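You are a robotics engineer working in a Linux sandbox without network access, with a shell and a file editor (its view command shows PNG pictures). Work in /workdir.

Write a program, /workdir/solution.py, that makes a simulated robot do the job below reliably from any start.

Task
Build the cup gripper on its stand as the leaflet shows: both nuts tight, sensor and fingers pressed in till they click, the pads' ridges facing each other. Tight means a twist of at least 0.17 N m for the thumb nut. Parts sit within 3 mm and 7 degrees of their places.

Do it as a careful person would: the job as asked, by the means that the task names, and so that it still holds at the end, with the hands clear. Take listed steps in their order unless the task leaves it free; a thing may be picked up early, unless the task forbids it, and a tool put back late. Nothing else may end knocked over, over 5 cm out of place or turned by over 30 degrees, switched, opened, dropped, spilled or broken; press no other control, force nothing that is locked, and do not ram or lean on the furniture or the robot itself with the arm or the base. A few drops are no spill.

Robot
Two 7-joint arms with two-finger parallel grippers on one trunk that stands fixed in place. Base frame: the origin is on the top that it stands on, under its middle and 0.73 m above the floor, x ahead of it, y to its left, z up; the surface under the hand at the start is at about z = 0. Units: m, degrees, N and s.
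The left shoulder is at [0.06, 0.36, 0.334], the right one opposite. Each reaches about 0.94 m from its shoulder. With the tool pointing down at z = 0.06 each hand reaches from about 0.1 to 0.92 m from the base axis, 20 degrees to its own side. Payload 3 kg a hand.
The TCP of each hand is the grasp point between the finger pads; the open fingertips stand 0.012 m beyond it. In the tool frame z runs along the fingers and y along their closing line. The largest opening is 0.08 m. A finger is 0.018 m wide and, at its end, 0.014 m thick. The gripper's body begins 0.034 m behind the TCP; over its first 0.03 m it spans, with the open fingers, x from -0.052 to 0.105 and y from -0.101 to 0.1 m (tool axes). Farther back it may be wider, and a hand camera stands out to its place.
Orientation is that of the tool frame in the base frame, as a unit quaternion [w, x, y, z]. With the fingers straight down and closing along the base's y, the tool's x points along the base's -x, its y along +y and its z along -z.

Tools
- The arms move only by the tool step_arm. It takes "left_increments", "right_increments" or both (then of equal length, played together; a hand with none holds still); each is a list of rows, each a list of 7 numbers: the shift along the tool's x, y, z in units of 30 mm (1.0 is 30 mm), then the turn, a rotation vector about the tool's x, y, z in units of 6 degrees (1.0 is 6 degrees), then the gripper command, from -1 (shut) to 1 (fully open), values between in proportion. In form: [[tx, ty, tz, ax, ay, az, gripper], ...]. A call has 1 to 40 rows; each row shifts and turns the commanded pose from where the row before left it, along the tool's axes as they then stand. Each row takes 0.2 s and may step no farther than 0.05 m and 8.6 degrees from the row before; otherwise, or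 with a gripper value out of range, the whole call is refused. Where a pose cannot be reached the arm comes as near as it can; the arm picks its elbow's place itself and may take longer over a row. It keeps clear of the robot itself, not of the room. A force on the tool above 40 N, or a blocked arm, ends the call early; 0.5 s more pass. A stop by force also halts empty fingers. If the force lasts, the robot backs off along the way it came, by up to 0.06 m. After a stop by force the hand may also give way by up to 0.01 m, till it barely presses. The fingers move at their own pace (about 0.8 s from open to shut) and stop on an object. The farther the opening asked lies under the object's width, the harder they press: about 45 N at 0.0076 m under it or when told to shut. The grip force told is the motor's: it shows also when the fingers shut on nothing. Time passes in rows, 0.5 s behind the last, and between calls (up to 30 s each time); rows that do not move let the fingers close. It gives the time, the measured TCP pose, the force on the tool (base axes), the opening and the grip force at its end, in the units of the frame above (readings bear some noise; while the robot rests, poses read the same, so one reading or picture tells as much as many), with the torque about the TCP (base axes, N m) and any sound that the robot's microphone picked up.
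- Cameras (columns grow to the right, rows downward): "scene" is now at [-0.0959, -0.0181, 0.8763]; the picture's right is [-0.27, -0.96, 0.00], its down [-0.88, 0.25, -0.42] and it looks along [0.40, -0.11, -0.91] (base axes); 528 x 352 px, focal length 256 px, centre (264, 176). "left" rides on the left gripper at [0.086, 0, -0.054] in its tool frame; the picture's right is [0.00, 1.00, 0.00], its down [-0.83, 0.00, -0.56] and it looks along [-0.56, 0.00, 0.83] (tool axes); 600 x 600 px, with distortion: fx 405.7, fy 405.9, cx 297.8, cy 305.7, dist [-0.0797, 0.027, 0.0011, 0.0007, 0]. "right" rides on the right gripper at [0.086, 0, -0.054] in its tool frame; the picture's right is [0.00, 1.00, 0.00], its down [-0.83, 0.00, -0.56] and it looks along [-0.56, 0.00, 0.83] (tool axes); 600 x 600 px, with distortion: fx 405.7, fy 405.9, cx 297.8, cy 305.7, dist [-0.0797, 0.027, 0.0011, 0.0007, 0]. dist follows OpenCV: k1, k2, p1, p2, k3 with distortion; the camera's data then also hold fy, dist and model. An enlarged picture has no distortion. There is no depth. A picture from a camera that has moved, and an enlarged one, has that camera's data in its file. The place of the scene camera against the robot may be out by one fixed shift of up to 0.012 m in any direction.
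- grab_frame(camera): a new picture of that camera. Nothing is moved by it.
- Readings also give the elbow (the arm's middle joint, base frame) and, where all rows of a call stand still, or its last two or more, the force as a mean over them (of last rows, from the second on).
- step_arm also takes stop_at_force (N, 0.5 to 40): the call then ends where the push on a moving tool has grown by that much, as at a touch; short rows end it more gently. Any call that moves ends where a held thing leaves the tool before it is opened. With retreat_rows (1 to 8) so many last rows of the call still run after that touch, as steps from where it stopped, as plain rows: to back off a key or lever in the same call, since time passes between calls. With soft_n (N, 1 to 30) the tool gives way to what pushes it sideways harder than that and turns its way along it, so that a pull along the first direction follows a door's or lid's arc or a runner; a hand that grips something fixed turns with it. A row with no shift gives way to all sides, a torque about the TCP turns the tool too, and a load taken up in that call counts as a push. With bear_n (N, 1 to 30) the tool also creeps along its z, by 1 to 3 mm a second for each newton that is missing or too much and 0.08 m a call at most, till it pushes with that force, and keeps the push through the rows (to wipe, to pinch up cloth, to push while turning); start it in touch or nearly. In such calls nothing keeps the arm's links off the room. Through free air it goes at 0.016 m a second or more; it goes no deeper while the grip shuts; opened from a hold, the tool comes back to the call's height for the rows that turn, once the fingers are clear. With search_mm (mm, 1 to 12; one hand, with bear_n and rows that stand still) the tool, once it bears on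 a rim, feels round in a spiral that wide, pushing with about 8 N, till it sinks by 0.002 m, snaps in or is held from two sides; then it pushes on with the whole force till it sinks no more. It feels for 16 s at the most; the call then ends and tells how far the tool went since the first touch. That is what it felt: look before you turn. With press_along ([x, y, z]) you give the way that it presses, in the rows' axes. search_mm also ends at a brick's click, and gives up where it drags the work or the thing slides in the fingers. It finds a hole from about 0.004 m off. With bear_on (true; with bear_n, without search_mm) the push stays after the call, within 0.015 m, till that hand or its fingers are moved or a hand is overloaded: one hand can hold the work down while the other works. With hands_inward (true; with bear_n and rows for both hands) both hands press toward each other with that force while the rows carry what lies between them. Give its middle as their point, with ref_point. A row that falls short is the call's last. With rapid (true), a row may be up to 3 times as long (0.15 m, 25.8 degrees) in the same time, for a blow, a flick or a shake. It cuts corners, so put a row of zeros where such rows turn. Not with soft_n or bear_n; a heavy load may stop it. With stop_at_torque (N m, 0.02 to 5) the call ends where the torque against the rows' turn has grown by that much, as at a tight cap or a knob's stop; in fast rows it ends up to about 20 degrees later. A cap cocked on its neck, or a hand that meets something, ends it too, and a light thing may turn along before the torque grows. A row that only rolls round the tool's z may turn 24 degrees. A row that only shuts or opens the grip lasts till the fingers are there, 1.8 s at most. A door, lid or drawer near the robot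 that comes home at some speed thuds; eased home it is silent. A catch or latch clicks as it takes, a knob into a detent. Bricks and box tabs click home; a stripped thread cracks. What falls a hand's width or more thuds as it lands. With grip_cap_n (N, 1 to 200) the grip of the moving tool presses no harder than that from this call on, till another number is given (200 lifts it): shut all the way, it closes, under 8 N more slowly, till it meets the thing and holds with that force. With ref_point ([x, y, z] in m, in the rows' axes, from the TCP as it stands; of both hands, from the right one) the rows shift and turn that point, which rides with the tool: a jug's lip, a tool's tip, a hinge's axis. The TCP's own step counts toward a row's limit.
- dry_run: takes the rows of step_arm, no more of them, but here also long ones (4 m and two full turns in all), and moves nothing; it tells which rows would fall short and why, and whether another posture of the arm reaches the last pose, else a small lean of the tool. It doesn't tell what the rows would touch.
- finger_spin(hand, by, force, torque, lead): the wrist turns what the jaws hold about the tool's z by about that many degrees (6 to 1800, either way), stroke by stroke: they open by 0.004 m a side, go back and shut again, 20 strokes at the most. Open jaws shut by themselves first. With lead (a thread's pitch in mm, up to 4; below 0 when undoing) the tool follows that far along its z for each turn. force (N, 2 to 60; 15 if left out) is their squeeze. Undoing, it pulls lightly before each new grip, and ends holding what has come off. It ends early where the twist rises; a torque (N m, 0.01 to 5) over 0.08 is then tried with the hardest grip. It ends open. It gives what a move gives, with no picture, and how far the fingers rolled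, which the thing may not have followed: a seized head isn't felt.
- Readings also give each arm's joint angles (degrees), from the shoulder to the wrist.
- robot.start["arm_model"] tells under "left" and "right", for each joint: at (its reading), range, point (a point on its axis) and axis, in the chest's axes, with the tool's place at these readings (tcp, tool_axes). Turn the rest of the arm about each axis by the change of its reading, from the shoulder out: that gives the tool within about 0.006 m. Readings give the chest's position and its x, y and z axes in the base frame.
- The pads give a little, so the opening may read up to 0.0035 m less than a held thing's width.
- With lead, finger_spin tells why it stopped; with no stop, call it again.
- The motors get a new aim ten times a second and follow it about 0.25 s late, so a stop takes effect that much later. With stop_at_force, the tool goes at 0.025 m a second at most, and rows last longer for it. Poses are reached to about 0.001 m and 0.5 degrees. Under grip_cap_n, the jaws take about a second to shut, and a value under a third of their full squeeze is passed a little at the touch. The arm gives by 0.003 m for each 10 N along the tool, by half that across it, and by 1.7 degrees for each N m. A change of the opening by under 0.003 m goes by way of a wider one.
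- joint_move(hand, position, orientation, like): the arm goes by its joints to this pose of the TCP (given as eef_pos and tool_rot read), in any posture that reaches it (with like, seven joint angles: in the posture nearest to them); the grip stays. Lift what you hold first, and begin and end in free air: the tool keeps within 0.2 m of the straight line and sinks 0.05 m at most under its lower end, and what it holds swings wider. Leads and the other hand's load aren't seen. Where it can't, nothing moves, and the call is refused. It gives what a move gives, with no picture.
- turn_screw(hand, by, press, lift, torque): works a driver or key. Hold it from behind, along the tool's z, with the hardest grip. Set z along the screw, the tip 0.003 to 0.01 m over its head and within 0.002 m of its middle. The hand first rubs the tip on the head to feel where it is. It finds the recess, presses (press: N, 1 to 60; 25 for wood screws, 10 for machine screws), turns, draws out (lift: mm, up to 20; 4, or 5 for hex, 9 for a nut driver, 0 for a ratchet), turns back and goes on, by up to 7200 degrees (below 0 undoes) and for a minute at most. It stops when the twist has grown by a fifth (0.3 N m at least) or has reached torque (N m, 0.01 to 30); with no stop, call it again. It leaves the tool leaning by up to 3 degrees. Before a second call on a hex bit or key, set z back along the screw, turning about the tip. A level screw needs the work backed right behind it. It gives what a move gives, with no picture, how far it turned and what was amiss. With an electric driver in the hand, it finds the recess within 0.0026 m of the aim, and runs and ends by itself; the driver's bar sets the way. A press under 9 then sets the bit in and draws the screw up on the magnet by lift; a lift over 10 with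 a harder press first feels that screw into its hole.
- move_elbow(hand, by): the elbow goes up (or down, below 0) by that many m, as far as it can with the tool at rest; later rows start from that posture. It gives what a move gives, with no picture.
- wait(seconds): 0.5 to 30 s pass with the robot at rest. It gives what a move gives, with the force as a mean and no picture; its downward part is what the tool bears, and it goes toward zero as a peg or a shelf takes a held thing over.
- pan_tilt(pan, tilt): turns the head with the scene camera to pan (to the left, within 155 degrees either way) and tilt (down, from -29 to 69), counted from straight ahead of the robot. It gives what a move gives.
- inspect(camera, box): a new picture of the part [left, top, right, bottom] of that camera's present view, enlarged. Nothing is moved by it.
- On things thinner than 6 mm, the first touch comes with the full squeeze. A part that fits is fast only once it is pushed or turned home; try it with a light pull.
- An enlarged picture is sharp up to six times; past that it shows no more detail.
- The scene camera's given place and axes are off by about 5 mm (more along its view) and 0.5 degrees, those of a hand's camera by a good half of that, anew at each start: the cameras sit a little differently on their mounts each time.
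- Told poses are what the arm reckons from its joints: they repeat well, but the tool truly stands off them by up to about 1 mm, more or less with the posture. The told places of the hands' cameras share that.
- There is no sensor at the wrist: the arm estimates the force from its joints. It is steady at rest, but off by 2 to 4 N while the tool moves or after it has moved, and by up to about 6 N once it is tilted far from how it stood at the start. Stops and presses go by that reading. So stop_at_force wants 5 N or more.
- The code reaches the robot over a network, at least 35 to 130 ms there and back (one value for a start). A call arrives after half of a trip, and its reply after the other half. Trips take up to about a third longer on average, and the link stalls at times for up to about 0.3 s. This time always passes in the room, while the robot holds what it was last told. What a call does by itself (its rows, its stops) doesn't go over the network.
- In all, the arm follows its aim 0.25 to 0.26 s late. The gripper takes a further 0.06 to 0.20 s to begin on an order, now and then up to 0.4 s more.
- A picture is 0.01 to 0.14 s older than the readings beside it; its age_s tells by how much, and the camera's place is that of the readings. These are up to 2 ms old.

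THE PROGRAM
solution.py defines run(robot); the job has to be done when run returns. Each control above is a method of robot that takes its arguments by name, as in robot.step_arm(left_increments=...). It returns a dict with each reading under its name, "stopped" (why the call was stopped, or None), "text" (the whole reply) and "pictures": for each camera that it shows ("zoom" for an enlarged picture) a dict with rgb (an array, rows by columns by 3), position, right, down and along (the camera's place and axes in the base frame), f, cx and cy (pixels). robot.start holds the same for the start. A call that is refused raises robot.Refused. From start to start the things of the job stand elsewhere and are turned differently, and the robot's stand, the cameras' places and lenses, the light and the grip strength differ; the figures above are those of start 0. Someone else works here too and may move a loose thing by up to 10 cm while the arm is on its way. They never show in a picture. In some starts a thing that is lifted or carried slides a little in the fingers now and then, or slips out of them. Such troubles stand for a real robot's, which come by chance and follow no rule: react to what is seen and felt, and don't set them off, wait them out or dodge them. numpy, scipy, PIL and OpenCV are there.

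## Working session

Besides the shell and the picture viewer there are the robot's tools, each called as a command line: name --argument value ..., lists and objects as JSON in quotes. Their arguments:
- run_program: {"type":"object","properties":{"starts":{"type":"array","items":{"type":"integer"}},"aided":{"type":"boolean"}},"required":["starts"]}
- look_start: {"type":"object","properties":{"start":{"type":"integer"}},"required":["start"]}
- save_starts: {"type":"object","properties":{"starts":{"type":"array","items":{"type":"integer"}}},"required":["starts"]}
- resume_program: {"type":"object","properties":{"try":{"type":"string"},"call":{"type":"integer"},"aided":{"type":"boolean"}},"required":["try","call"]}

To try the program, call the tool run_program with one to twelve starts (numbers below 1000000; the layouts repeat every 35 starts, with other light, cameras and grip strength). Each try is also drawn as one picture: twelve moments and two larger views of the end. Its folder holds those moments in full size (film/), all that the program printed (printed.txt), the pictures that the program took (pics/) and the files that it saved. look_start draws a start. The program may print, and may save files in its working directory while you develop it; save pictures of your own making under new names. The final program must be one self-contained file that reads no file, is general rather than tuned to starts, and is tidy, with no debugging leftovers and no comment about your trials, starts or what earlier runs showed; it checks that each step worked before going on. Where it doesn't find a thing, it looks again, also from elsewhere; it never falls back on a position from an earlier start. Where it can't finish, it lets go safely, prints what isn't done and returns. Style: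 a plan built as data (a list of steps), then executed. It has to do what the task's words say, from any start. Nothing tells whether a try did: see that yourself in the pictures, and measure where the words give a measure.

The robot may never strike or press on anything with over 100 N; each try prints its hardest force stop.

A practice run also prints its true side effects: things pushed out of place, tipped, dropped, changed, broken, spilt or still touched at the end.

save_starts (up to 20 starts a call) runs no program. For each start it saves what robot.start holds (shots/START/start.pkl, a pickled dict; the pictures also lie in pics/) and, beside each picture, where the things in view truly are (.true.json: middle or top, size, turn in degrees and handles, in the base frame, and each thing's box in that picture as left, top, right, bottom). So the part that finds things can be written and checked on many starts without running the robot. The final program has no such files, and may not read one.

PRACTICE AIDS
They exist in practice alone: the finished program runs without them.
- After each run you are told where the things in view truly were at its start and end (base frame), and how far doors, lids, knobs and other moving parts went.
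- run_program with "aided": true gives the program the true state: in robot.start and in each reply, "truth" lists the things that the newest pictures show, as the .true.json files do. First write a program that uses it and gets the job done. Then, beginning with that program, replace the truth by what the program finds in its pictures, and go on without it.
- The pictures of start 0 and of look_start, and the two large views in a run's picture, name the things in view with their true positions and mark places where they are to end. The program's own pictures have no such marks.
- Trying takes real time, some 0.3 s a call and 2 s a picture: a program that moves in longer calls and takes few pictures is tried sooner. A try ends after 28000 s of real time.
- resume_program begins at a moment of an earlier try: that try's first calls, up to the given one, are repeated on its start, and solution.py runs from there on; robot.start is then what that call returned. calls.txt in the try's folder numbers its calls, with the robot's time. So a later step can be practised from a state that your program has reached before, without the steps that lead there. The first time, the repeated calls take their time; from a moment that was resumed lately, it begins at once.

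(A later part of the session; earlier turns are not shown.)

```bash
cd /workdir && cat src/00_head.py src/10_geometry.py src/20_parts.py src/30_vision.py
```

```text
"""Builds the cup gripper on its stand.

Lengths are in millimetres and angles in degrees, except in the calls to the robot.
"""
import collections
import contextlib
import functools
import itertools
from dataclasses import dataclass, field

import cv2
import numpy as np
from numpy.linalg import inv, norm
from scipy.optimize import least_squares
from scipy.spatial import cKDTree
from scipy.spatial.transform import Rotation
# ---------------------------------------------------------------- geometry

def rotation(vector):
    """Rotation matrix of a rotation vector in degrees."""
    return cv2.Rodrigues(np.radians(np.asarray(vector, float)))[0]


def rotation_vector(matrix):
    return Rotation.from_matrix(matrix).as_rotvec(degrees=True)


def frame(position=(0, 0, 0), axes=np.eye(3)):
    result = np.eye(4)
    result[:3, :3], result[:3, 3] = axes, position
    return result


def level(x=0.0, y=0.0, z=0.0, yaw=0.0):
    """An upright frame."""
    return frame((x, y, z), rotation((0, 0, yaw)))


def twist(values):
    """A frame from a shift and a rotation vector."""
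    return frame(values[:3], rotation(values[3:]))


def offset(a, b):
    """The twist that leads from frame a to frame b, in a's axes."""
    step = inv(a) @ b
    return np.r_[step[:3, 3], rotation_vector(step[:3, :3])]


def apply(pose, points):
    return np.asarray(points, float) @ pose[:3, :3].T + pose[:3, 3]


def yaw_of(pose):
    return np.degrees(np.arctan2(pose[1, 0], pose[0, 0]))


def wrap(angle, period=360.0):
    return (angle + period / 2) % period - period / 2


def unit(vectors):
    return vectors / np.maximum(norm(vectors, axis=-1, keepdims=True), 1e-9)


def lifted(pose, height):
    return level(z=height) @ pose


def gap(a, b):
    """Level distance between the origins of two frames."""
    return norm(a[:2, 3] - b[:2, 3])


def near(a, b, distance, angle):
    way = offset(a, b)
    return norm(way[:3]) < distance and norm(way[3:]) < angle


def upright(pose):
    """The pose, set level on the table."""
    return level(*pose[:2, 3], 0, yaw_of(pose))


def is_tipped(pose):
    return pose[2, 2] < 0.7


def on_its_face(pose, shift, rise, turn):
    """How far each of the six freedoms may be off for a thing that keeps lying as it does."""
    up = abs(pose[2, :3]) > 0.7
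    return np.r_[np.where(up, rise, shift), np.where(up, turn, 0)]


def rectangle(x0, x1, y0, y1):
    return np.array([(x0, y0), (x1, y0), (x1, y1), (x0, y1)], float)


def circle(radius, x=0.0, y=0.0, corners=32):
    angles = np.linspace(0, 2 * np.pi, corners, endpoint=False)
    return np.c_[x + radius * np.cos(angles), y + radius * np.sin(angles)]


def at_height(points, z):
    return np.c_[points, np.full(len(points), z)]


def walk(outline, spacing):
    """Points along a closed counter-clockwise outline, with their outward normals."""
    points, normals = [], []
    for a, b in zip(outline, np.roll(outline, -1, axis=0)):
        count = max(1, round(norm(b - a) / spacing))
        points.append(a + np.outer((np.arange(count) + 0.5) / count, b - a))
        normals.append(np.tile(unit(np.array([b[1] - a[1], a[0] - b[0]])), (count, 1)))
    return np.vstack(points), np.vstack(normals)


class Prism:
    """An upright convex solid whose top edge may be bevelled."""

    def __init__(self, outline, bottom, top, bevel=0.0):
        self.outline, self.bottom, self.top, self.bevel = np.array(outline, float), bottom, top, bevel
        points, normals = walk(self.outline, np.inf)
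        sides = np.c_[at_height(normals, 0), np.sum(points * normals, axis=1)]
        planes = [sides, [(0, 0, 1, top), (0, 0, -1, -bottom)]]
        if bevel:
            planes.append((sides + (0, 0, 1, top - bevel)) / np.sqrt(2))
        self.planes = np.vstack(planes)
        self.corners = np.vstack([at_height(self.outline, bottom), at_height(self.outline, top)])

    def distance(self, points):
        """How far at least the points lie outside; below zero inside."""
        return np.max(self.planes[:, :3] @ points.T - self.planes[:, 3:], axis=0)

    def hides(self, points, eye):
        """Which of the lines from the points to the eye pass through this solid."""
        outside = self.planes[:, :3] @ points.T - self.planes[:, 3:]
        rate = (self.planes[:, :3] @ eye - self.planes[:, 3])[:, None] - outside + 1e-9
        crossing, leaving = -outside / rate, rate > 0
        return np.where(leaving, 0, crossing).max(axis=0) < np.where(leaving, crossing, 1).min(axis=0)

    def rims(self, spacing):
        """Rows of point, tangent and the normals of the two faces that meet there."""
        points, normals = walk(self.outline, spacing)
        side, up = at_height(normals, 0), np.tile((0, 0, 1.0), (len(points), 1))
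        along = np.cross(up, side)
        rows = [np.c_[at_height(points, self.bottom), along, side, -up],
                np.c_[at_height(points - self.bevel * normals, self.top), along, side, up]]
        if self.bevel:
            rows.append(np.c_[at_height(points, self.top - self.bevel), along, side, unit(side + up)])
        return rows

    def heights(self, spacing):
        count = max(1, round((self.top - self.bevel - self.bottom) / spacing))
        return self.bottom + (np.arange(count) + 0.5) / count * (self.top - self.bevel - self.bottom)

    def edges(self, spacing):
        rows = self.rims(spacing)
        normals = self.planes[:len(self.outline), :3]
        for corner, after, before in zip(self.outline, normals, np.roll(normals, 1, axis=0)):
            if after @ before < 0.6:
                rows.append([(*corner, z, 0, 0, 1, *after, *before) for z in self.heights(spacing)])
        return np.vstack(rows)

    def limbs(self, eye, spacing):
        """Edges that depend on the point of view."""
        return np.zeros((0, 12))


class Cylinder(Prism):
    def __init__(self, radius, bottom, top, bevel=0.0, x=0.0, y=0.0):
        super().__init__(circle(radius, x, y, 48 if radius > 20 else 32 if radius > 6 else 16), bottom, top, bevel)
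        self.radius, self.centre = radius, np.array([x, y])

    def limbs(self, eye, spacing):
        towards = eye[:2] - self.centre
        if norm(towards) < 2 * self.radius:
            return np.zeros((0, 12))
        rows = []
        for side in (-1, 1):
            angle = np.arctan2(towards[1], towards[0]) + side * np.arccos(self.radius / norm(towards))
            out = np.array([np.cos(angle), np.sin(angle), 0])
            rows += [(*(self.centre + self.radius * out[:2]), z, 0, 0, 1, *out, *out) for z in self.heights(spacing)]
        return np.array(rows)


def box(half_x, half_y, bottom, top, bevel=0.0, x=0.0, y=0.0):
    return Prism(rectangle(x - half_x, x + half_x, y - half_y, y + half_y), bottom, top, bevel)


class Body:
    """Solids that belong together."""

    def __init__(self, solids):
        self.solids = solids
        self.corners = np.vstack([solid.corners for solid in solids])
        self.low, self.high = self.corners.min(axis=0), self.corners.max(axis=0)
        self.middle = (self.low + self.high) / 2
        self.radius = norm(self.corners - self.middle, axis=1).max()

    def distance(self, points):
        return np.min([solid.distance(points) for solid in self.solids], axis=0)

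    def holds(self, points):
        return self.distance(points) < 0

    def hides(self, points, eye):
        aside = self.middle - eye
        result = aside @ aside - np.maximum(unit(points - eye) @ aside, 0) ** 2 < self.radius ** 2
        if result.any():
            result[result] = np.any([solid.hides(points[result], eye) for solid in self.solids], axis=0)
        return result


def hidden(points, eye, screens):
    """Which points lie behind any of the (body, pose) pairs."""
    result = np.zeros(len(points), bool)
    for body, pose in screens:
        back = inv(pose)
        result |= body.hides(apply(back, points), apply(back, eye))
    return result


class Shape(Body):
    """A body that is known by its edges. The holes in its tops are given as (outline, height)."""

    def __init__(self, solids, holes=(), spacing=2.0):
        super().__init__(solids)
        self.holes, self.spacing = holes, spacing
        rows = np.vstack([solid.edges(spacing) for solid in solids])
        point, first, second = rows[:, :3], rows[:, 6:9], rows[:, 9:]
        filled = sum(self.holds(point + 0.1 * way).astype(int)
                     for way in (first + second, first - 1.3 * second, second - 1.3 * first))
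        rows = [rows[filled % 2 == 0]]
        for outline, z in holes:
            points, normals = walk(outline, spacing)
            up = np.tile((0, 0, 1.0), (len(points), 1))
            way_out = up * (1 + 4 * self.holds(at_height(points, z + 0.2)))[:, None]
            rows.append(np.c_[at_height(points, z), np.cross(up, at_height(normals, 0)), way_out, up])
        self.fixed_edges = np.vstack(rows)
        self.cloud = self.surface(max(spacing, 2.5))

    def edges(self, eye):
        """Points and tangents of the edges that show from the eye."""
        rows = np.vstack([self.fixed_edges] + [solid.limbs(eye, self.spacing) for solid in self.solids])
        shown = ~self.hides(rows[:, :3] + 0.15 * (rows[:, 6:9] + rows[:, 9:]), eye)
        return rows[shown, :3], rows[shown, 3:6]

    def tops(self, spacing):
        """Points on the faces that look up."""
        xs, ys = (np.arange(self.low[i] + spacing / 2, self.high[i], spacing) for i in (0, 1))
        grid = np.stack(np.meshgrid(xs, ys), axis=-1).reshape(-1, 2)
        found = []
        for solid in self.solids:
            points = at_height(grid, solid.top + 0.1)
            found.append(points[(solid.distance(points - (0, 0, 0.2)) < 0) & ~self.holds(points)])
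        found = np.vstack(found)
        for outline, z in self.holes:
            found = found[Prism(outline, z - 1, z + 1).distance(found) > 0]
        return found

    def surface(self, spacing):
        """Points all over the sides and tops, for keeping clear of them."""
        walls = [at_height(np.vstack([solid.outline, walk(solid.outline, spacing)[0]]), z) for solid in self.solids
                 for z in np.linspace(solid.bottom, solid.top, 2 + int((solid.top - solid.bottom) / (2 * spacing)))]
        return np.vstack(walls + [self.tops(2 * spacing)])


class Group:
    """(shape, pose) pairs that are seen as one shape."""

    def __init__(self, members):
        self.members = members
        self.corners = np.vstack([apply(pose, shape.corners) for shape, pose in members])
        self.middle = (self.corners.min(axis=0) + self.corners.max(axis=0)) / 2

    def edges(self, eye):
        found = [(shape.edges(apply(inv(pose), eye)), pose) for shape, pose in self.members]
        points = np.vstack([apply(pose, points) for (points, _), pose in found])
        tangents = np.vstack([tangents @ pose[:3, :3].T for (_, tangents), pose in found])
        shown = ~hidden(points + 0.8 * unit(eye - points), eye, self.members)
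        return points[shown], tangents[shown]
# ------------------------------------------------------------------- parts

EDGE_CONTRAST = 0.06
ROD = 20.0
ROD_TIP = 115.0


def rod_holes(radius, z):
    return [(circle(radius, x, corners=20), z) for x in (-ROD, ROD)]


def rounded(half_x, half_y, radius):
    arc = circle(radius, corners=16)
    return np.vstack([np.roll(arc, -4 * i, axis=0)[:5] + (sx * (half_x - radius), sy * (half_y - radius))
                      for i, (sx, sy) in enumerate(((1, 1), (-1, 1), (-1, -1), (1, -1)))])


def teeth(count, outline, bottom, top):
    return [Prism(outline @ rotation((0, 0, 360 * i / count))[:2, :2], bottom, top) for i in range(count)]


SHAPES = dict(
    stand=Shape([box(69.7, 54.7, 0, 8, 0.9), Cylinder(24, 8, 20), Cylinder(31, 20, 28, 0.8)]
                + [Cylinder(2.85, 28, ROD_TIP, 1, x) for x in (-ROD, ROD)],
                [(circle(4.15, x, y, 16), 8.8) for x in (-58, 58) for y in (-43, 43)], 3),
    disc=Shape([Cylinder(29, 0.3, 11.7)], rod_holes(3.55, 11.7)),
    ring=Shape([Cylinder(29, 0.3, 9.8)], rod_holes(3.55, 9.8) + [(circle(11.05), 9.8)]),
    motor=Shape([Cylinder(29, 0.3, 29.8), Cylinder(3, 29.8, 48, 1)], rod_holes(3.5, 29.8)),
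    rail=Shape([box(82, 26, 0, 8)] + [box(83, 3.3, 8, 19, 0.8, y=y) for y in (-22.7, 22.7)]
               + [box(2, 19.4, 8, 19, 0.8, x) for x in (-81, 81)] + [box(4.2, 8.25, 8, 18.6, x=x) for x in (-28.9, 28.9)]
               + [box(6.3, 4.4, 8, 19, 0.8, x, y) for x in (-72.7, 72.7) for y in (-15, 15)],
               rod_holes(3.5, 8) + [(circle(3.5, corners=20), 8)], 3),
    pinion=Shape([Cylinder(8.1, 0, 10, 0.4)] + teeth(16, rectangle(7.5, 9.1, -0.68, 0.68), 0.4, 9.5),
                 [(circle(3.2, corners=20), 9.2), (circle(4, corners=20), 10)], 1.5),
    slide=Shape([box(12, 19, 0, 22, 0.8), Prism(rectangle(12, 80, -19, -9.3), 0, 10)],
                [(rectangle(-5, 5, -11, 11), 22)]),
    stop=Shape([box(6, 10, 0, 22)], spacing=1.5),
    cover=Shape([Prism(rounded(32, 26, 3), 0, 10, 0.3)], rod_holes(3.7, 10) + [(circle(5, corners=20), 10)]),
    nut=Shape([Cylinder(7, 0, 5), Cylinder(11.1, 5, 16, 0.4)], [(circle(3.7, corners=20), 16)], 1.5),
    sensor=Shape([Cylinder(4.5, 0, 8.5), Cylinder(7, 8.5, 31, 1)], [(circle(3.5, corners=20), 31.5)], 1.5),
    finger=Shape([box(4, 10, 0, 16), box(7, 14, 16, 30, 0.5), box(4, 11, 30, 72, 1.2)]),
    pad=Shape([box(8.5, 15.5, 0, 34),
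               Prism([(8.5, 3), (15, 13), (15, 15.5), (8.5, 15.5)], 0, 34),
               Prism([(8.5, -3), (8.5, -15.5), (15, -15.5), (15, -13)], 0, 34)], spacing=1.5),
    holder=Shape([box(85, 28, 0, 12, 0.5)] + [box(8, 14.5, 12, 24, 0.8, x) for x in (-62, 62)]
                 + [Cylinder(8, 12, 18)], spacing=4),
    leaflet=Shape([Prism([(-96, 0), (96, 0), (0, 265)], -210, 210)], spacing=8),
    notebook=Shape([box(77, 105, 0, 13)], spacing=6),
)


def trunk(left_shoulder, right_shoulder):
    """The robot's mast and the feet and shoulders of its arms. A shoulder is slim on the side that its arm works on."""
    solids = [Prism(circle(60, -18, 0, 12), 0, 120), box(45, 26, 120, 600, x=-15)]
    for y, radius in ((360, left_shoulder), (-360, right_shoulder)):
        solids += [box(85, 98, 0, 60, x=-15, y=y), Prism(circle(76, 60, y, 12), 0, 190),
                   Prism(circle(radius, 60, y, 12), 190, 420)]
    return Shape(solids, spacing=12)


TRUNK = dict(left=trunk(80, 125), right=trunk(125, 80))
# ------------------------------------------------------------------ vision

def sample(image, pixels):
    """The image at sub-pixel places; zero outside of it."""
    flat = pixels.reshape(-1, 2).astype(np.float32)
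    padded = np.zeros((-(-len(flat) // 1024) * 1024 or 1024, 2), np.float32)
    padded[:len(flat)] = flat
    values = cv2.remap(image, padded.reshape(-1, 1024, 2), None, cv2.INTER_LINEAR)
    return values.reshape(len(padded), -1)[:len(flat)].reshape(pixels.shape[:-1] + image.shape[2:])


class View:
    """An enlarged picture (free of distortion) and the frame of the camera that took it."""

    def __init__(self, picture, pose):
        self.rgb, self.pose = picture["rgb"], pose
        self.f, self.centre = picture["f"], np.array([picture["cx"], picture["cy"]]) - 0.5
        self.size = np.array(self.rgb.shape[1::-1])
        self.cache = {}

    @property
    def eye(self):
        return self.pose[:3, 3]

    def project(self, points):
        local = (points - self.eye) @ self.pose[:3, :3]
        return self.centre + self.f * local[..., :2] / np.maximum(local[..., 2:], 1.0)

    def on_level(self, pixels, z):
        rays = np.c_[(pixels - self.centre) / self.f, np.ones(len(pixels))] @ self.pose[:3, :3].T
        return self.eye + rays * ((z - self.eye[2]) / np.minimum(rays[:, 2], -0.05))[:, None]

    def inside(self, pixels, margin=3):
        return np.all((pixels >= margin) & (pixels < self.size - 1 - margin), axis=-1)

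    def scale(self, point):
        """Pixels to the millimetre at that point."""
        return self.f / max((point - self.eye) @ self.pose[:3, 2], 1.0)

    def tones(self, blur):
        """Logarithmic brightness, redness and blueness."""
        if ("tones", blur) not in self.cache:
            red, green, blue = cv2.split(np.log(cv2.GaussianBlur(self.rgb.astype(np.float32), (0, 0), blur) + 10))
            self.cache["tones", blur] = cv2.merge([(red + green + blue) / 3, red - green, blue - green])
        return self.cache["tones", blur]

    def tensor(self, blur):
        """Products of the colour gradient, scaled so that a step of one gives about one."""
        if ("tensor", blur) not in self.cache:
            tones = self.tones(blur) * np.float32([1, 2, 1.5]) * (2.5 * np.hypot(blur, 0.9) / 8)
            gx, gy = cv2.Sobel(tones, -1, 1, 0), cv2.Sobel(tones, -1, 0, 1)
            self.cache["tensor", blur] = cv2.merge([np.sum(g, axis=2) for g in (gx * gx, gx * gy, gy * gy)])
        return self.cache["tensor", blur]

    def edge_map(self, blur):
        """Saturated edge strength, with the doubled angle of the edge's normal."""
        if ("edges", blur) not in self.cache:
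            xx, xy, yy = cv2.split(self.tensor(blur))
            self.cache["edges", blur] = cv2.merge([xx - yy, 2 * xy]) / (xx + yy + EDGE_CONTRAST ** 2)[..., None]
        return self.cache["edges", blur]

    def outline(self, shape, pose, screens=()):
        """The shape's edges that show here: their points (shape's frame), pixels and normals."""
        points, tangents = shape.edges(apply(inv(pose), self.eye))
        world = apply(pose, points)
        pixels = self.project(world)
        way = unit(self.project(apply(pose, points + 0.1 * tangents)) - pixels)
        keep = self.inside(pixels) & ~hidden(world, self.eye, screens)
        return points[keep], pixels[keep], np.c_[way[:, 1], -way[:, 0]][keep]

    def support(self, pixels, normals, blur):
        """How well edges at these pixels are borne out, from -1 to 1."""
        doubled = np.stack([normals[:, 0] ** 2 - normals[:, 1] ** 2, 2 * normals[:, 0] * normals[:, 1]], axis=-1)
        return np.sum(sample(self.edge_map(blur), pixels) * doubled, axis=-1)

    def nearest_edges(self, pixels, normals, reach):
        """For each pixel the way along its normal to the best edge within reach, and that edge's weight."""
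        steps = np.arange(-np.ceil(reach) - 1, np.ceil(reach) + 1.1, 0.5)
        xx, xy, yy = np.moveaxis(sample(self.tensor(1.2), pixels[:, None] + normals[:, None] * steps[:, None]), 2, 0)
        nx, ny = normals[:, :1], normals[:, 1:]
        across = np.maximum(xx * nx * nx + 2 * xy * nx * ny + yy * ny * ny, 0)
        strength = np.sqrt(across)
        before, here, after = strength[:, :-2], strength[:, 1:-1], strength[:, 2:]
        weight = (across / (xx + yy + EDGE_CONTRAST ** 2))[:, 1:-1] ** 2 * ((here >= before) & (here > after))
        merit = weight * np.sqrt(here) * np.exp(-(steps[1:-1] / reach) ** 2)
        best = np.arange(len(pixels)), merit.argmax(axis=1)
        bend = np.minimum(before[best] - 2 * here[best] + after[best], -1e-9)
        return steps[1:-1][best[1]] + np.clip(0.25 * (before[best] - after[best]) / bend, -0.5, 0.5), weight[best]


def edge_score(view, shape, pose, screens=(), tolerance=0.4):
    """The share of the shape's edges that the picture shows within the tolerance."""
    _, pixels, normals = view.outline(shape, pose, screens)
    if len(pixels) < 20:
        return 0.0
    reach = max(1.0, tolerance * view.scale(apply(pose, shape.middle)))
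    way, weight = view.nearest_edges(pixels, normals, reach)
    return float(np.mean(np.sqrt(weight) * (abs(way) <= reach)))


def search(view, shape, poses, ways, reach, step, screens=(), keep=4):
    """Shifts each pose over a grid along two directions; gives the best (score, pose) pairs."""
    ticks = np.arange(-reach, reach + step / 2, step)
    shifts = np.stack(np.meshgrid(ticks, ticks), axis=-1).reshape(-1, 2) @ np.asarray(ways, float)
    blur = max(1.0, round(0.6 * step * view.scale(apply(poses[0], shape.middle)) * 2) / 2)
    found = []
    for pose in poses:
        points, _, normals = view.outline(shape, pose, screens)
        if len(points) >= 20:
            some = slice(None, None, 1 + len(points) // 220)
            pixels = view.project(apply(pose, points[some]) + shifts[:, None])
            scores = view.support(pixels, normals[some], blur).mean(axis=1)
            found.append((float(scores.max()), frame(shifts[scores.argmax()]) @ pose))
    return sorted(found, key=lambda pair: -pair[0])[:keep]


def edge_equations(view, shape, pose, screens, reach):
    """Weighted linear equations for small twists of the shape and of the camera."""
    points, pixels, normals = view.outline(shape, pose, screens)
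    if len(points) < 10:
        return np.zeros((0, 6)), np.zeros((0, 6)), np.zeros(0)
    reach = max(1.5, reach * view.scale(apply(pose, shape.middle)))
    way, weight = view.nearest_edges(pixels, normals, reach)
    weight = np.sqrt(weight / (1 + (2.5 * way / reach) ** 2)) * 2 / reach
    local = apply(inv(view.pose) @ pose, points)
    slope = np.c_[normals, -np.sum(normals * local[:, :2], axis=1) / local[:, 2]] * view.f / local[:, 2:]
    own = slope @ view.pose[:3, :3].T @ pose[:3, :3]
    of_shape = np.c_[own, np.radians(np.cross(points, own))]
    of_camera = -np.c_[slope, np.radians(np.cross(local, slope))]
    return of_shape * weight[:, None], of_camera * weight[:, None], way * weight


def fit(views, shape, pose, spread, reaches=(1.5, 1.0, 0.7, 0.5, 0.35, 0.35)):
    """Moves the pose till its edges meet those in the (view, screens) pairs.

    `spread` tells how far each of the six freedoms of the shape's frame may be off."""
    start, stiffness = pose, 1 / np.maximum(spread, 1e-4)
    for reach in reaches:
        parts = [edge_equations(view, shape, pose, screens, reach) for view, screens in views]
        rows = np.vstack([0.3 * part[0] for part in parts] + [np.diag(stiffness)])
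        values = np.concatenate([0.3 * part[2] for part in parts] + [stiffness * offset(pose, start)])
        pose = pose @ twist(np.linalg.lstsq(rows, values, rcond=None)[0])
    return pose
```

```bash
cd /workdir && cat src/35_detect.py src/50_room.py src/55_table.py
```

```text
# ---------------------------------------------------------- finding things

TABLE = np.array([(-10.0, -610.0), (780.0, 610.0)])
MAT_REDNESS = -0.26
FLAT = np.eye(3)[:2]
RAISED = 5.0
BALL = at_height(np.vstack([circle(radius) for radius in (1.2, 0.9, 0.6, 0.3, 0.05)]), 0)


@dataclass(frozen=True)
class Looks:
    """Redness and blueness, brightness against the mat, and the turn after which a thing looks the same.

    `gain` makes up for edges that are too fine to show well."""
    chroma: tuple
    brightness: tuple = (-9, 9)
    period: float = 180
    gain: float = 1.0


GREY = (0, 0)
LOOKS = dict(
    stand=Looks(GREY), rail=Looks(GREY, (-9, 0)), holder=Looks((0.23, -0.34)), notebook=Looks(GREY, (-9, 0)),
    disc=Looks((-0.55, 0.5)), ring=Looks((-0.86, -0.5)), motor=Looks((0.85, 0)),
    cover=Looks(GREY, (-0.35, 9)), slide=Looks(GREY, (-0.45, 9), 360), finger=Looks(GREY, (-9, -0.1)),
    pad=Looks((0.68, -0.75), period=360), stop=Looks((0.18, -1.35)), nut=Looks((0.22, -0.9), period=0),
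    pinion=Looks(GREY, (0.2, 9), 22.5, 1.5), sensor=Looks(GREY, (-0.6, 9), 0),
)
LYING = dict(sensor=[twist((0, 0, 7, 0, 90, 0))])


def period_of(kind, pose):
    return 360 if is_tipped(pose) else LOOKS[kind].period


@dataclass(eq=False)
class Thing:
    kind: str
    pose: np.ndarray
    score: float = 0.0

    @property
    def shape(self):
        return SHAPES[self.kind]

    @property
    def solid(self):
        return self.shape, self.pose

    @property
    def middle(self):
        return apply(self.pose, self.shape.middle)

    @property
    def corners(self):
        return apply(self.pose, self.shape.corners)

    @property
    def cloud(self):
        return apply(self.pose, self.shape.cloud)

    @property
    def bottom(self):
        return self.corners[:, 2].min()

    def seen_from(self, carrier):
        """The thing in the base frame, where its own pose is told in the frame of what carries it."""
        return Thing(self.kind, carrier @ self.pose, self.score)


def colours(view):
    """The view's tones, with the brightness told against the mat and the colour cast taken out."""
    if "colours" not in view.cache:
        tones = view.tones(1.0)
        mat = tones[(tones[..., 1] < -0.12) & (tones[..., 1] > -0.45) & (abs(tones[..., 2]) < 0.15)]
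        usual = np.median(mat, axis=0) if len(mat) > tones.size / 30 else (4.7, MAT_REDNESS, 0)
        view.cache["colours"] = tones - np.float32(usual) + np.float32((0, MAT_REDNESS, 0))
    return view.cache["colours"]


def likeness(view, looks):
    """For each pixel, from 0 to 1, how well it suits these looks. Glare may wash a colour out."""
    if looks not in view.cache:
        brightness, chroma = colours(view)[..., 0], colours(view)[..., 1:]
        own = np.float32(looks.chroma)
        strength = np.clip(chroma @ own / (own @ own + 1e-6), 0.5, 1.15)
        miss = norm(chroma - strength[..., None] * own, axis=2) / (0.13 + 0.06 * norm(own))
        lit = np.minimum(brightness - looks.brightness[0], looks.brightness[1] - brightness)
        view.cache[looks] = np.float32(np.clip(lit / 0.2 + 0.5, 0, 1) / (1 + miss ** 6))
    return view.cache[looks]


def footprint(shape, pose, cell):
    """A filter that answers 1 to the shape's outline seen from above with nothing like it around."""
    half = int(shape.radius / cell) + 5
    inner = np.zeros((2 * half + 1,) * 2, np.uint8)
    for solid in shape.solids:
        cells = (apply(pose, solid.corners)[:, 1::-1] / cell + half) * 16
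        cv2.fillConvexPoly(inner, cv2.convexHull(np.int32(cells)), 1, shift=4)
    near, far = (cv2.dilate(inner, cv2.getStructuringElement(cv2.MORPH_ELLIPSE, (size, size))) for size in (3, 9 if cell < 3 else 7))
    core = cv2.erode(inner, np.ones((2, 2), np.uint8))
    return np.float32(core / core.sum() - 0.9 * (far - near) / (far - near).sum())


def turns(shape, period):
    """Yaws that lie close enough together for a coarse search."""
    return np.linspace(0, period, max(1, round(period * shape.radius / 450)), endpoint=False)


def blobs(view, kind, rest, period, count):
    """Poses at which the picture has the thing's colour in about its outline."""
    shape, frame_of_view = SHAPES[kind], rectangle(0, view.size[0], 0, view.size[1])
    cell = np.clip(shape.radius / 12, 2, 5)
    centred = frame(-apply(rest, shape.middle) * (1, 1, 0)) @ rest
    height = np.median(apply(rest, shape.cloud)[:, 2]) * 1.3
    reach = view.on_level(frame_of_view, height)[:, :2]
    low, high = np.maximum(reach.min(axis=0), TABLE[0]), np.minimum(reach.max(axis=0), TABLE[1])
    if np.any(high < low + 10 * cell):
        return []
    xs, ys = (np.arange(low[i], high[i], cell) for i in (0, 1))
    pixels = view.project(np.stack(np.broadcast_arrays(xs[:, None], ys, height), axis=-1))
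    plan = sample(likeness(view, LOOKS[kind]), pixels)
    if plan.sum() < 10:
        return []
    yaws = turns(shape, period)
    answers = np.array([cv2.filter2D(plan, -1, footprint(shape, level(yaw=yaw) @ centred, cell), borderType=0)
                        for yaw in yaws])
    best, found = answers.max(axis=0), []
    while len(found) < count and best.max() > 0.42:
        i, j = np.unravel_index(best.argmax(), best.shape)
        found.append(level(xs[i], ys[j], 0, yaws[answers[:, i, j].argmax()]) @ centred)
        cv2.circle(best, (int(j), int(i)), int(0.5 * shape.radius / cell) + 3, 0, -1)
    return found


def turned(pose, shape, yaw):
    """The pose, turned about the upright through the shape's middle."""
    pivot = frame(apply(pose, shape.middle))
    return pivot @ level(yaw=yaw) @ inv(pivot) @ pose


def likely_yaws(shape, period):
    """Turns to try from a coarse guess: all round for a small thing, a few degrees for a long one."""
    fine = 80 / shape.radius
    if shape.radius < 50:
        return np.linspace(0, period, max(4, round(period / fine / 3)), endpoint=False) if period else [0]
    return np.add.outer(np.arange(0, period, 180), np.arange(-5, 6) * fine).ravel()


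def pin_down(view, kind, pose, screens, reach, yaws=None):
    """The thing where its edges fit best near that pose, with a score from 0 to 1."""
    shape, period = SHAPES[kind], period_of(kind, pose)
    nearby = apply(pose, shape.middle) + (shape.radius + reach) * BALL
    screens = [screen for screen in screens if hidden(nearby, view.eye, [screen]).any()]
    yaws = likely_yaws(shape, period) if yaws is None else yaws
    best = Thing(kind, pose)
    for _, guess in search(view, shape, [turned(pose, shape, yaw) for yaw in yaws], FLAT, reach, 1.4, screens, 1 + (period > 180)):
        guess = fit([(view, screens)], shape, guess, on_its_face(pose, 5, 0.5, 9 if period else 0), (2, 1.4, 1, 0.7, 0.5))
        score = rating(view, kind, guess, screens)
        if score > best.score:
            best = Thing(kind, guess, score)
    return best


def silhouette(view, shape, pose):
    mask = np.zeros(view.rgb.shape[:2], np.uint8)
    for solid in shape.solids:
        pixels = np.clip(view.project(apply(pose, solid.corners)), -5000, 5000)
        cv2.fillConvexPoly(mask, cv2.convexHull(np.int32(16 * pixels)), 1, shift=4)
    return mask


def showing(view, shape, pose, screens):
    """The share of the shape that lies in the picture with nothing before it."""
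    points = apply(pose, shape.cloud[::1 + len(shape.cloud) // 300])
    return np.mean(view.inside(view.project(points)) & ~hidden(points, view.eye, screens))


def rating(view, kind, pose, screens):
    """How well both the edges and the colour bear out a thing at this pose; 0 where too little of it shows."""
    shape, like = SHAPES[kind], likeness(view, LOOKS[kind])
    shown = showing(view, shape, pose, screens)
    if shown < 0.5:
        return 0.0
    away = cv2.distanceTransform(1 - silhouette(view, shape, pose), cv2.DIST_L2, 3) / view.scale(apply(pose, shape.middle))
    score = edge_score(view, shape, pose, screens, 0.5) * min(1.0, like[away == 0].mean() / 0.6) * (0.5 + 0.5 * shown)
    if Thing(kind, pose).bottom < RAISED:
        on_mat = np.mean(colours(view)[(away > 2) & (away < 30), 1] < MAT_REDNESS / 2)
        score *= (1 - like[(away > 2) & (away < 7)].mean()) * min(1.0, on_mat / 0.3)
    return score * LOOKS[kind].gain


def is_gone(view, thing, screens):
    """Whether the picture shows the thing's place without the thing's colour on it."""
    if showing(view, *thing.solid, screens) < 0.8:
        return False
    return likeness(view, LOOKS[thing.kind])[silhouette(view, *thing.solid) > 0].mean() < 0.25


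def detect(view, kind, screens, count=4):
    """Where the view may show things of this kind on the table."""
    shape, found = SHAPES[kind], []
    for rest in [np.eye(4)] + LYING.get(kind, []):
        guesses = [pose for pose in blobs(view, kind, rest, period_of(kind, rest), count + 4)
                   if not hidden(apply(pose, [shape.middle]), view.eye, screens)[0]]
        found += [pin_down(view, kind, pose, screens, 7 + shape.radius / 15) for pose in guesses[:count]]
    return found


def detect_perched_sensor(view, supports, screens):
    """Where the view may show the sensor standing on another thing. Its dark red lens gives it away."""
    brightness, redness, blueness = cv2.split(colours(view))
    lenses = np.uint8((redness > 0.25) & (abs(blueness) < 0.25) & (brightness < -0.3))
    _, _, stats, centres = cv2.connectedComponentsWithStats(lenses)
    found = []
    for support in supports:
        areas = stats[:, cv2.CC_STAT_AREA] / view.scale(support.middle) ** 2
        tops = apply(support.pose, support.shape.tops(4))
        for z in np.unique(np.round(tops[:, 2])):
            there = tops[abs(tops[:, 2] - z) < 0.6, :2]
            for x, y, _ in view.on_level(centres[(areas > 6) & (areas < 70)], z + SHAPES["sensor"].high[2]):
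                if norm(there - (x, y), axis=1).min() < 7:
                    found.append(pin_down(view, "sensor", level(x, y, z), screens, 2))
    return found


def weight(thing):
    """A large thing is less likely to be seen by chance than a small one with the same score."""
    return thing.score * (1 + thing.shape.radius / 100)


def without_rivals(view, things):
    """Of things of one colour that claim the same pixels, only the best."""
    kept = {}
    for thing in sorted(things, key=weight, reverse=True):
        mask = silhouette(view, *thing.solid)
        if not any(np.sum(mask & taken) > 0.35 * min(mask.sum(), taken.sum()) for other, taken in kept.items()
                   if norm(np.subtract(LOOKS[other.kind].chroma, LOOKS[thing.kind].chroma)) < 0.5):
            kept[thing] = mask
    return list(kept)


def detect_leaflet(view, screens):
    """The leaflet stands like a tent at the far side of the table, and faces the robot."""
    shape, ridge_level = SHAPES["leaflet"], frame(axes=np.roll(np.eye(3), 1, axis=0))
    poses = [level(660, y, 0, yaw) @ ridge_level for y in (-240, 0, 240) for yaw in range(-106, -73, 4)]
    found = []
    for _, pose in search(view, shape, poses, FLAT, 132, 6, screens):
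        pose = fit([(view, screens)], shape, pose, (20, 2, 20, 0, 9, 0), (14, 10, 7, 5, 4, 3))
        found.append(Thing("leaflet", pose, edge_score(view, shape, pose, screens, 4)))
    return max(found, key=lambda thing: thing.score, default=Thing("leaflet", np.eye(4)))
# ------------------------------------------------------------ keeping clear

PLENTY = 12.0
MARGINS = dict(leaflet=5.0, notebook=3.0)
LOOSE_MARGIN = 1.5
ROBOT_MARGIN = 6.0


class Obstacles:
    """Points to keep clear of, each with the margin that it wants."""

    def __init__(self, arm, loose, fixed):
        clouds = [(thing.cloud, MARGINS.get(thing.kind, LOOSE_MARGIN)) for thing in loose]
        clouds += [(thing.cloud, 0.0) for thing in fixed] + [(TRUNK[arm.name].cloud, ROBOT_MARGIN)]
        self.points = np.vstack([points for points, _ in clouds])
        self.margins = np.concatenate([np.full(len(points), margin) for points, margin in clouds])
        self.tree = cKDTree(self.points)

    def room(self, *solids):
        """How far the (body, pose) pairs stay beyond all margins, up to PLENTY."""
        least = PLENTY
        for body, pose in solids:
            near = self.tree.query_ball_point(apply(pose, body.middle), body.radius + 2 * PLENTY, return_sorted=False)
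            points, margins = apply(inv(pose), self.points[near]), self.margins[near]
            close = np.all((points > body.low - 2 * PLENTY) & (points < body.high + 2 * PLENTY), axis=1)
            if close.any():
                least = min(least, (body.distance(points[close]) - margins[close]).min())
        return least

    def hand_room(self, tool, opening, load=None):
        """The room round the hand and the thing in it; below zero too where the hand would touch the table."""
        hand = whole_hand(round(opening))
        if apply(tool, hand.corners)[:, 2].min() < 1.5:
            return -1.0
        return self.room((hand, tool), *([load.seen_from(tool).solid] if load else []))

    def clear_of_forearm(self, points):
        """Whether the arm keeps clear from its elbow to its wrist, given the points of its joints."""
        return self.tree.query(np.linspace(points[3], points[5], 8))[0].min() > 62
# --------------------------------------------------------------- the table

LIKELY = 0.22
SURE = 0.42
SOCKETS = [level(x, 0, 12) for x in (-62, 62)]


def overlap(a, b):
    """Whether two things would stand in each other."""
    if norm(a.middle - b.middle) > a.shape.radius + b.shape.radius or abs(a.bottom - b.bottom) > RAISED:
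        return False
    small, large = sorted((a, b), key=lambda thing: thing.shape.radius)
    points = np.float32(small.cloud[::5, :2])
    outlines = [cv2.convexHull(np.float32(apply(large.pose, solid.corners)[:, :2])) for solid in large.shape.solids]
    return np.mean([any(cv2.pointPolygonTest(outline, point, True) > -1 for outline in outlines) for point in points]) > 0.25


@dataclass(eq=False)
class Built(Thing):
    """A part on the stand: where it was seen and where it belongs, both in the stand's frame."""
    seat: np.ndarray = field(default_factory=level)


class Table:
    """What is known of the things on the table. `expected` counts the loose things of each kind that must be there."""

    def __init__(self, expected):
        self.expected = collections.Counter(expected, holder=1, notebook=1)
        self.loose, self.leaflet, self.stand = [], None, None
        self.built = [Built("stand", level())]

    @property
    def assembly(self):
        return [thing.seen_from(self.stand) for thing in self.built]

    def of_kind(self, kind):
        return sorted((thing for thing in self.loose if thing.kind == kind), key=lambda thing: -thing.score)

    def all_found(self, kind):
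        return sum(thing.score > SURE for thing in self.of_kind(kind)) >= self.expected[kind]

    def open_seats(self, step):
        return [seat for seat in step.seats
                if not any(thing.kind == step.kind and gap(thing.seat, seat) < 5 for thing in self.built)]

    def obstacles(self, arm, but=(), more=()):
        return Obstacles(arm, [thing for thing in self.loose if thing not in but] + [self.leaflet],
                         self.assembly + list(more))

    def screens(self, arm):
        """What is sure to be there and may hide things from the arm's camera."""
        return arm.screens() + [thing.solid for thing in self.assembly + [self.leaflet]] + [(TRUNK[arm.name], np.eye(4))]

    def take_in(self, view, screens, kinds=None):
        """Brings the loose things up to date from a picture."""
        kinds = kinds or set(+self.expected)
        found = [thing for kind in kinds - {"finger"} for thing in detect(view, kind, screens)]
        found = without_rivals(view, [thing for thing in found if thing.score > LIKELY])
        found += [pin_down(view, "finger", holder.pose @ socket, screens, 2, (0,))
                  for holder in found if holder.kind == "holder" for socket in SOCKETS]
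        self.merge(found, [thing for thing in self.loose if not is_gone(view, thing, screens)])
        if "sensor" in kinds and not self.all_found("sensor"):
            supports = [thing for thing in self.loose if thing.shape.radius > 25] + self.assembly[:1]
            self.merge(detect_perched_sensor(view, supports, screens), self.loose)

    def merge(self, found, known):
        """Keeps the best of what was just found and what was known, and no doubtful things beyond those expected."""
        self.loose = []
        for thing in sorted(found + known, key=lambda thing: weight(thing) * (1.4 if thing in found else 1), reverse=True):
            if thing.score > LIKELY and not any(overlap(thing, other) for other in self.loose):
                self.loose.append(thing)
        self.loose = [thing for thing in self.loose if thing.score > SURE or not self.all_found(thing.kind)]
```

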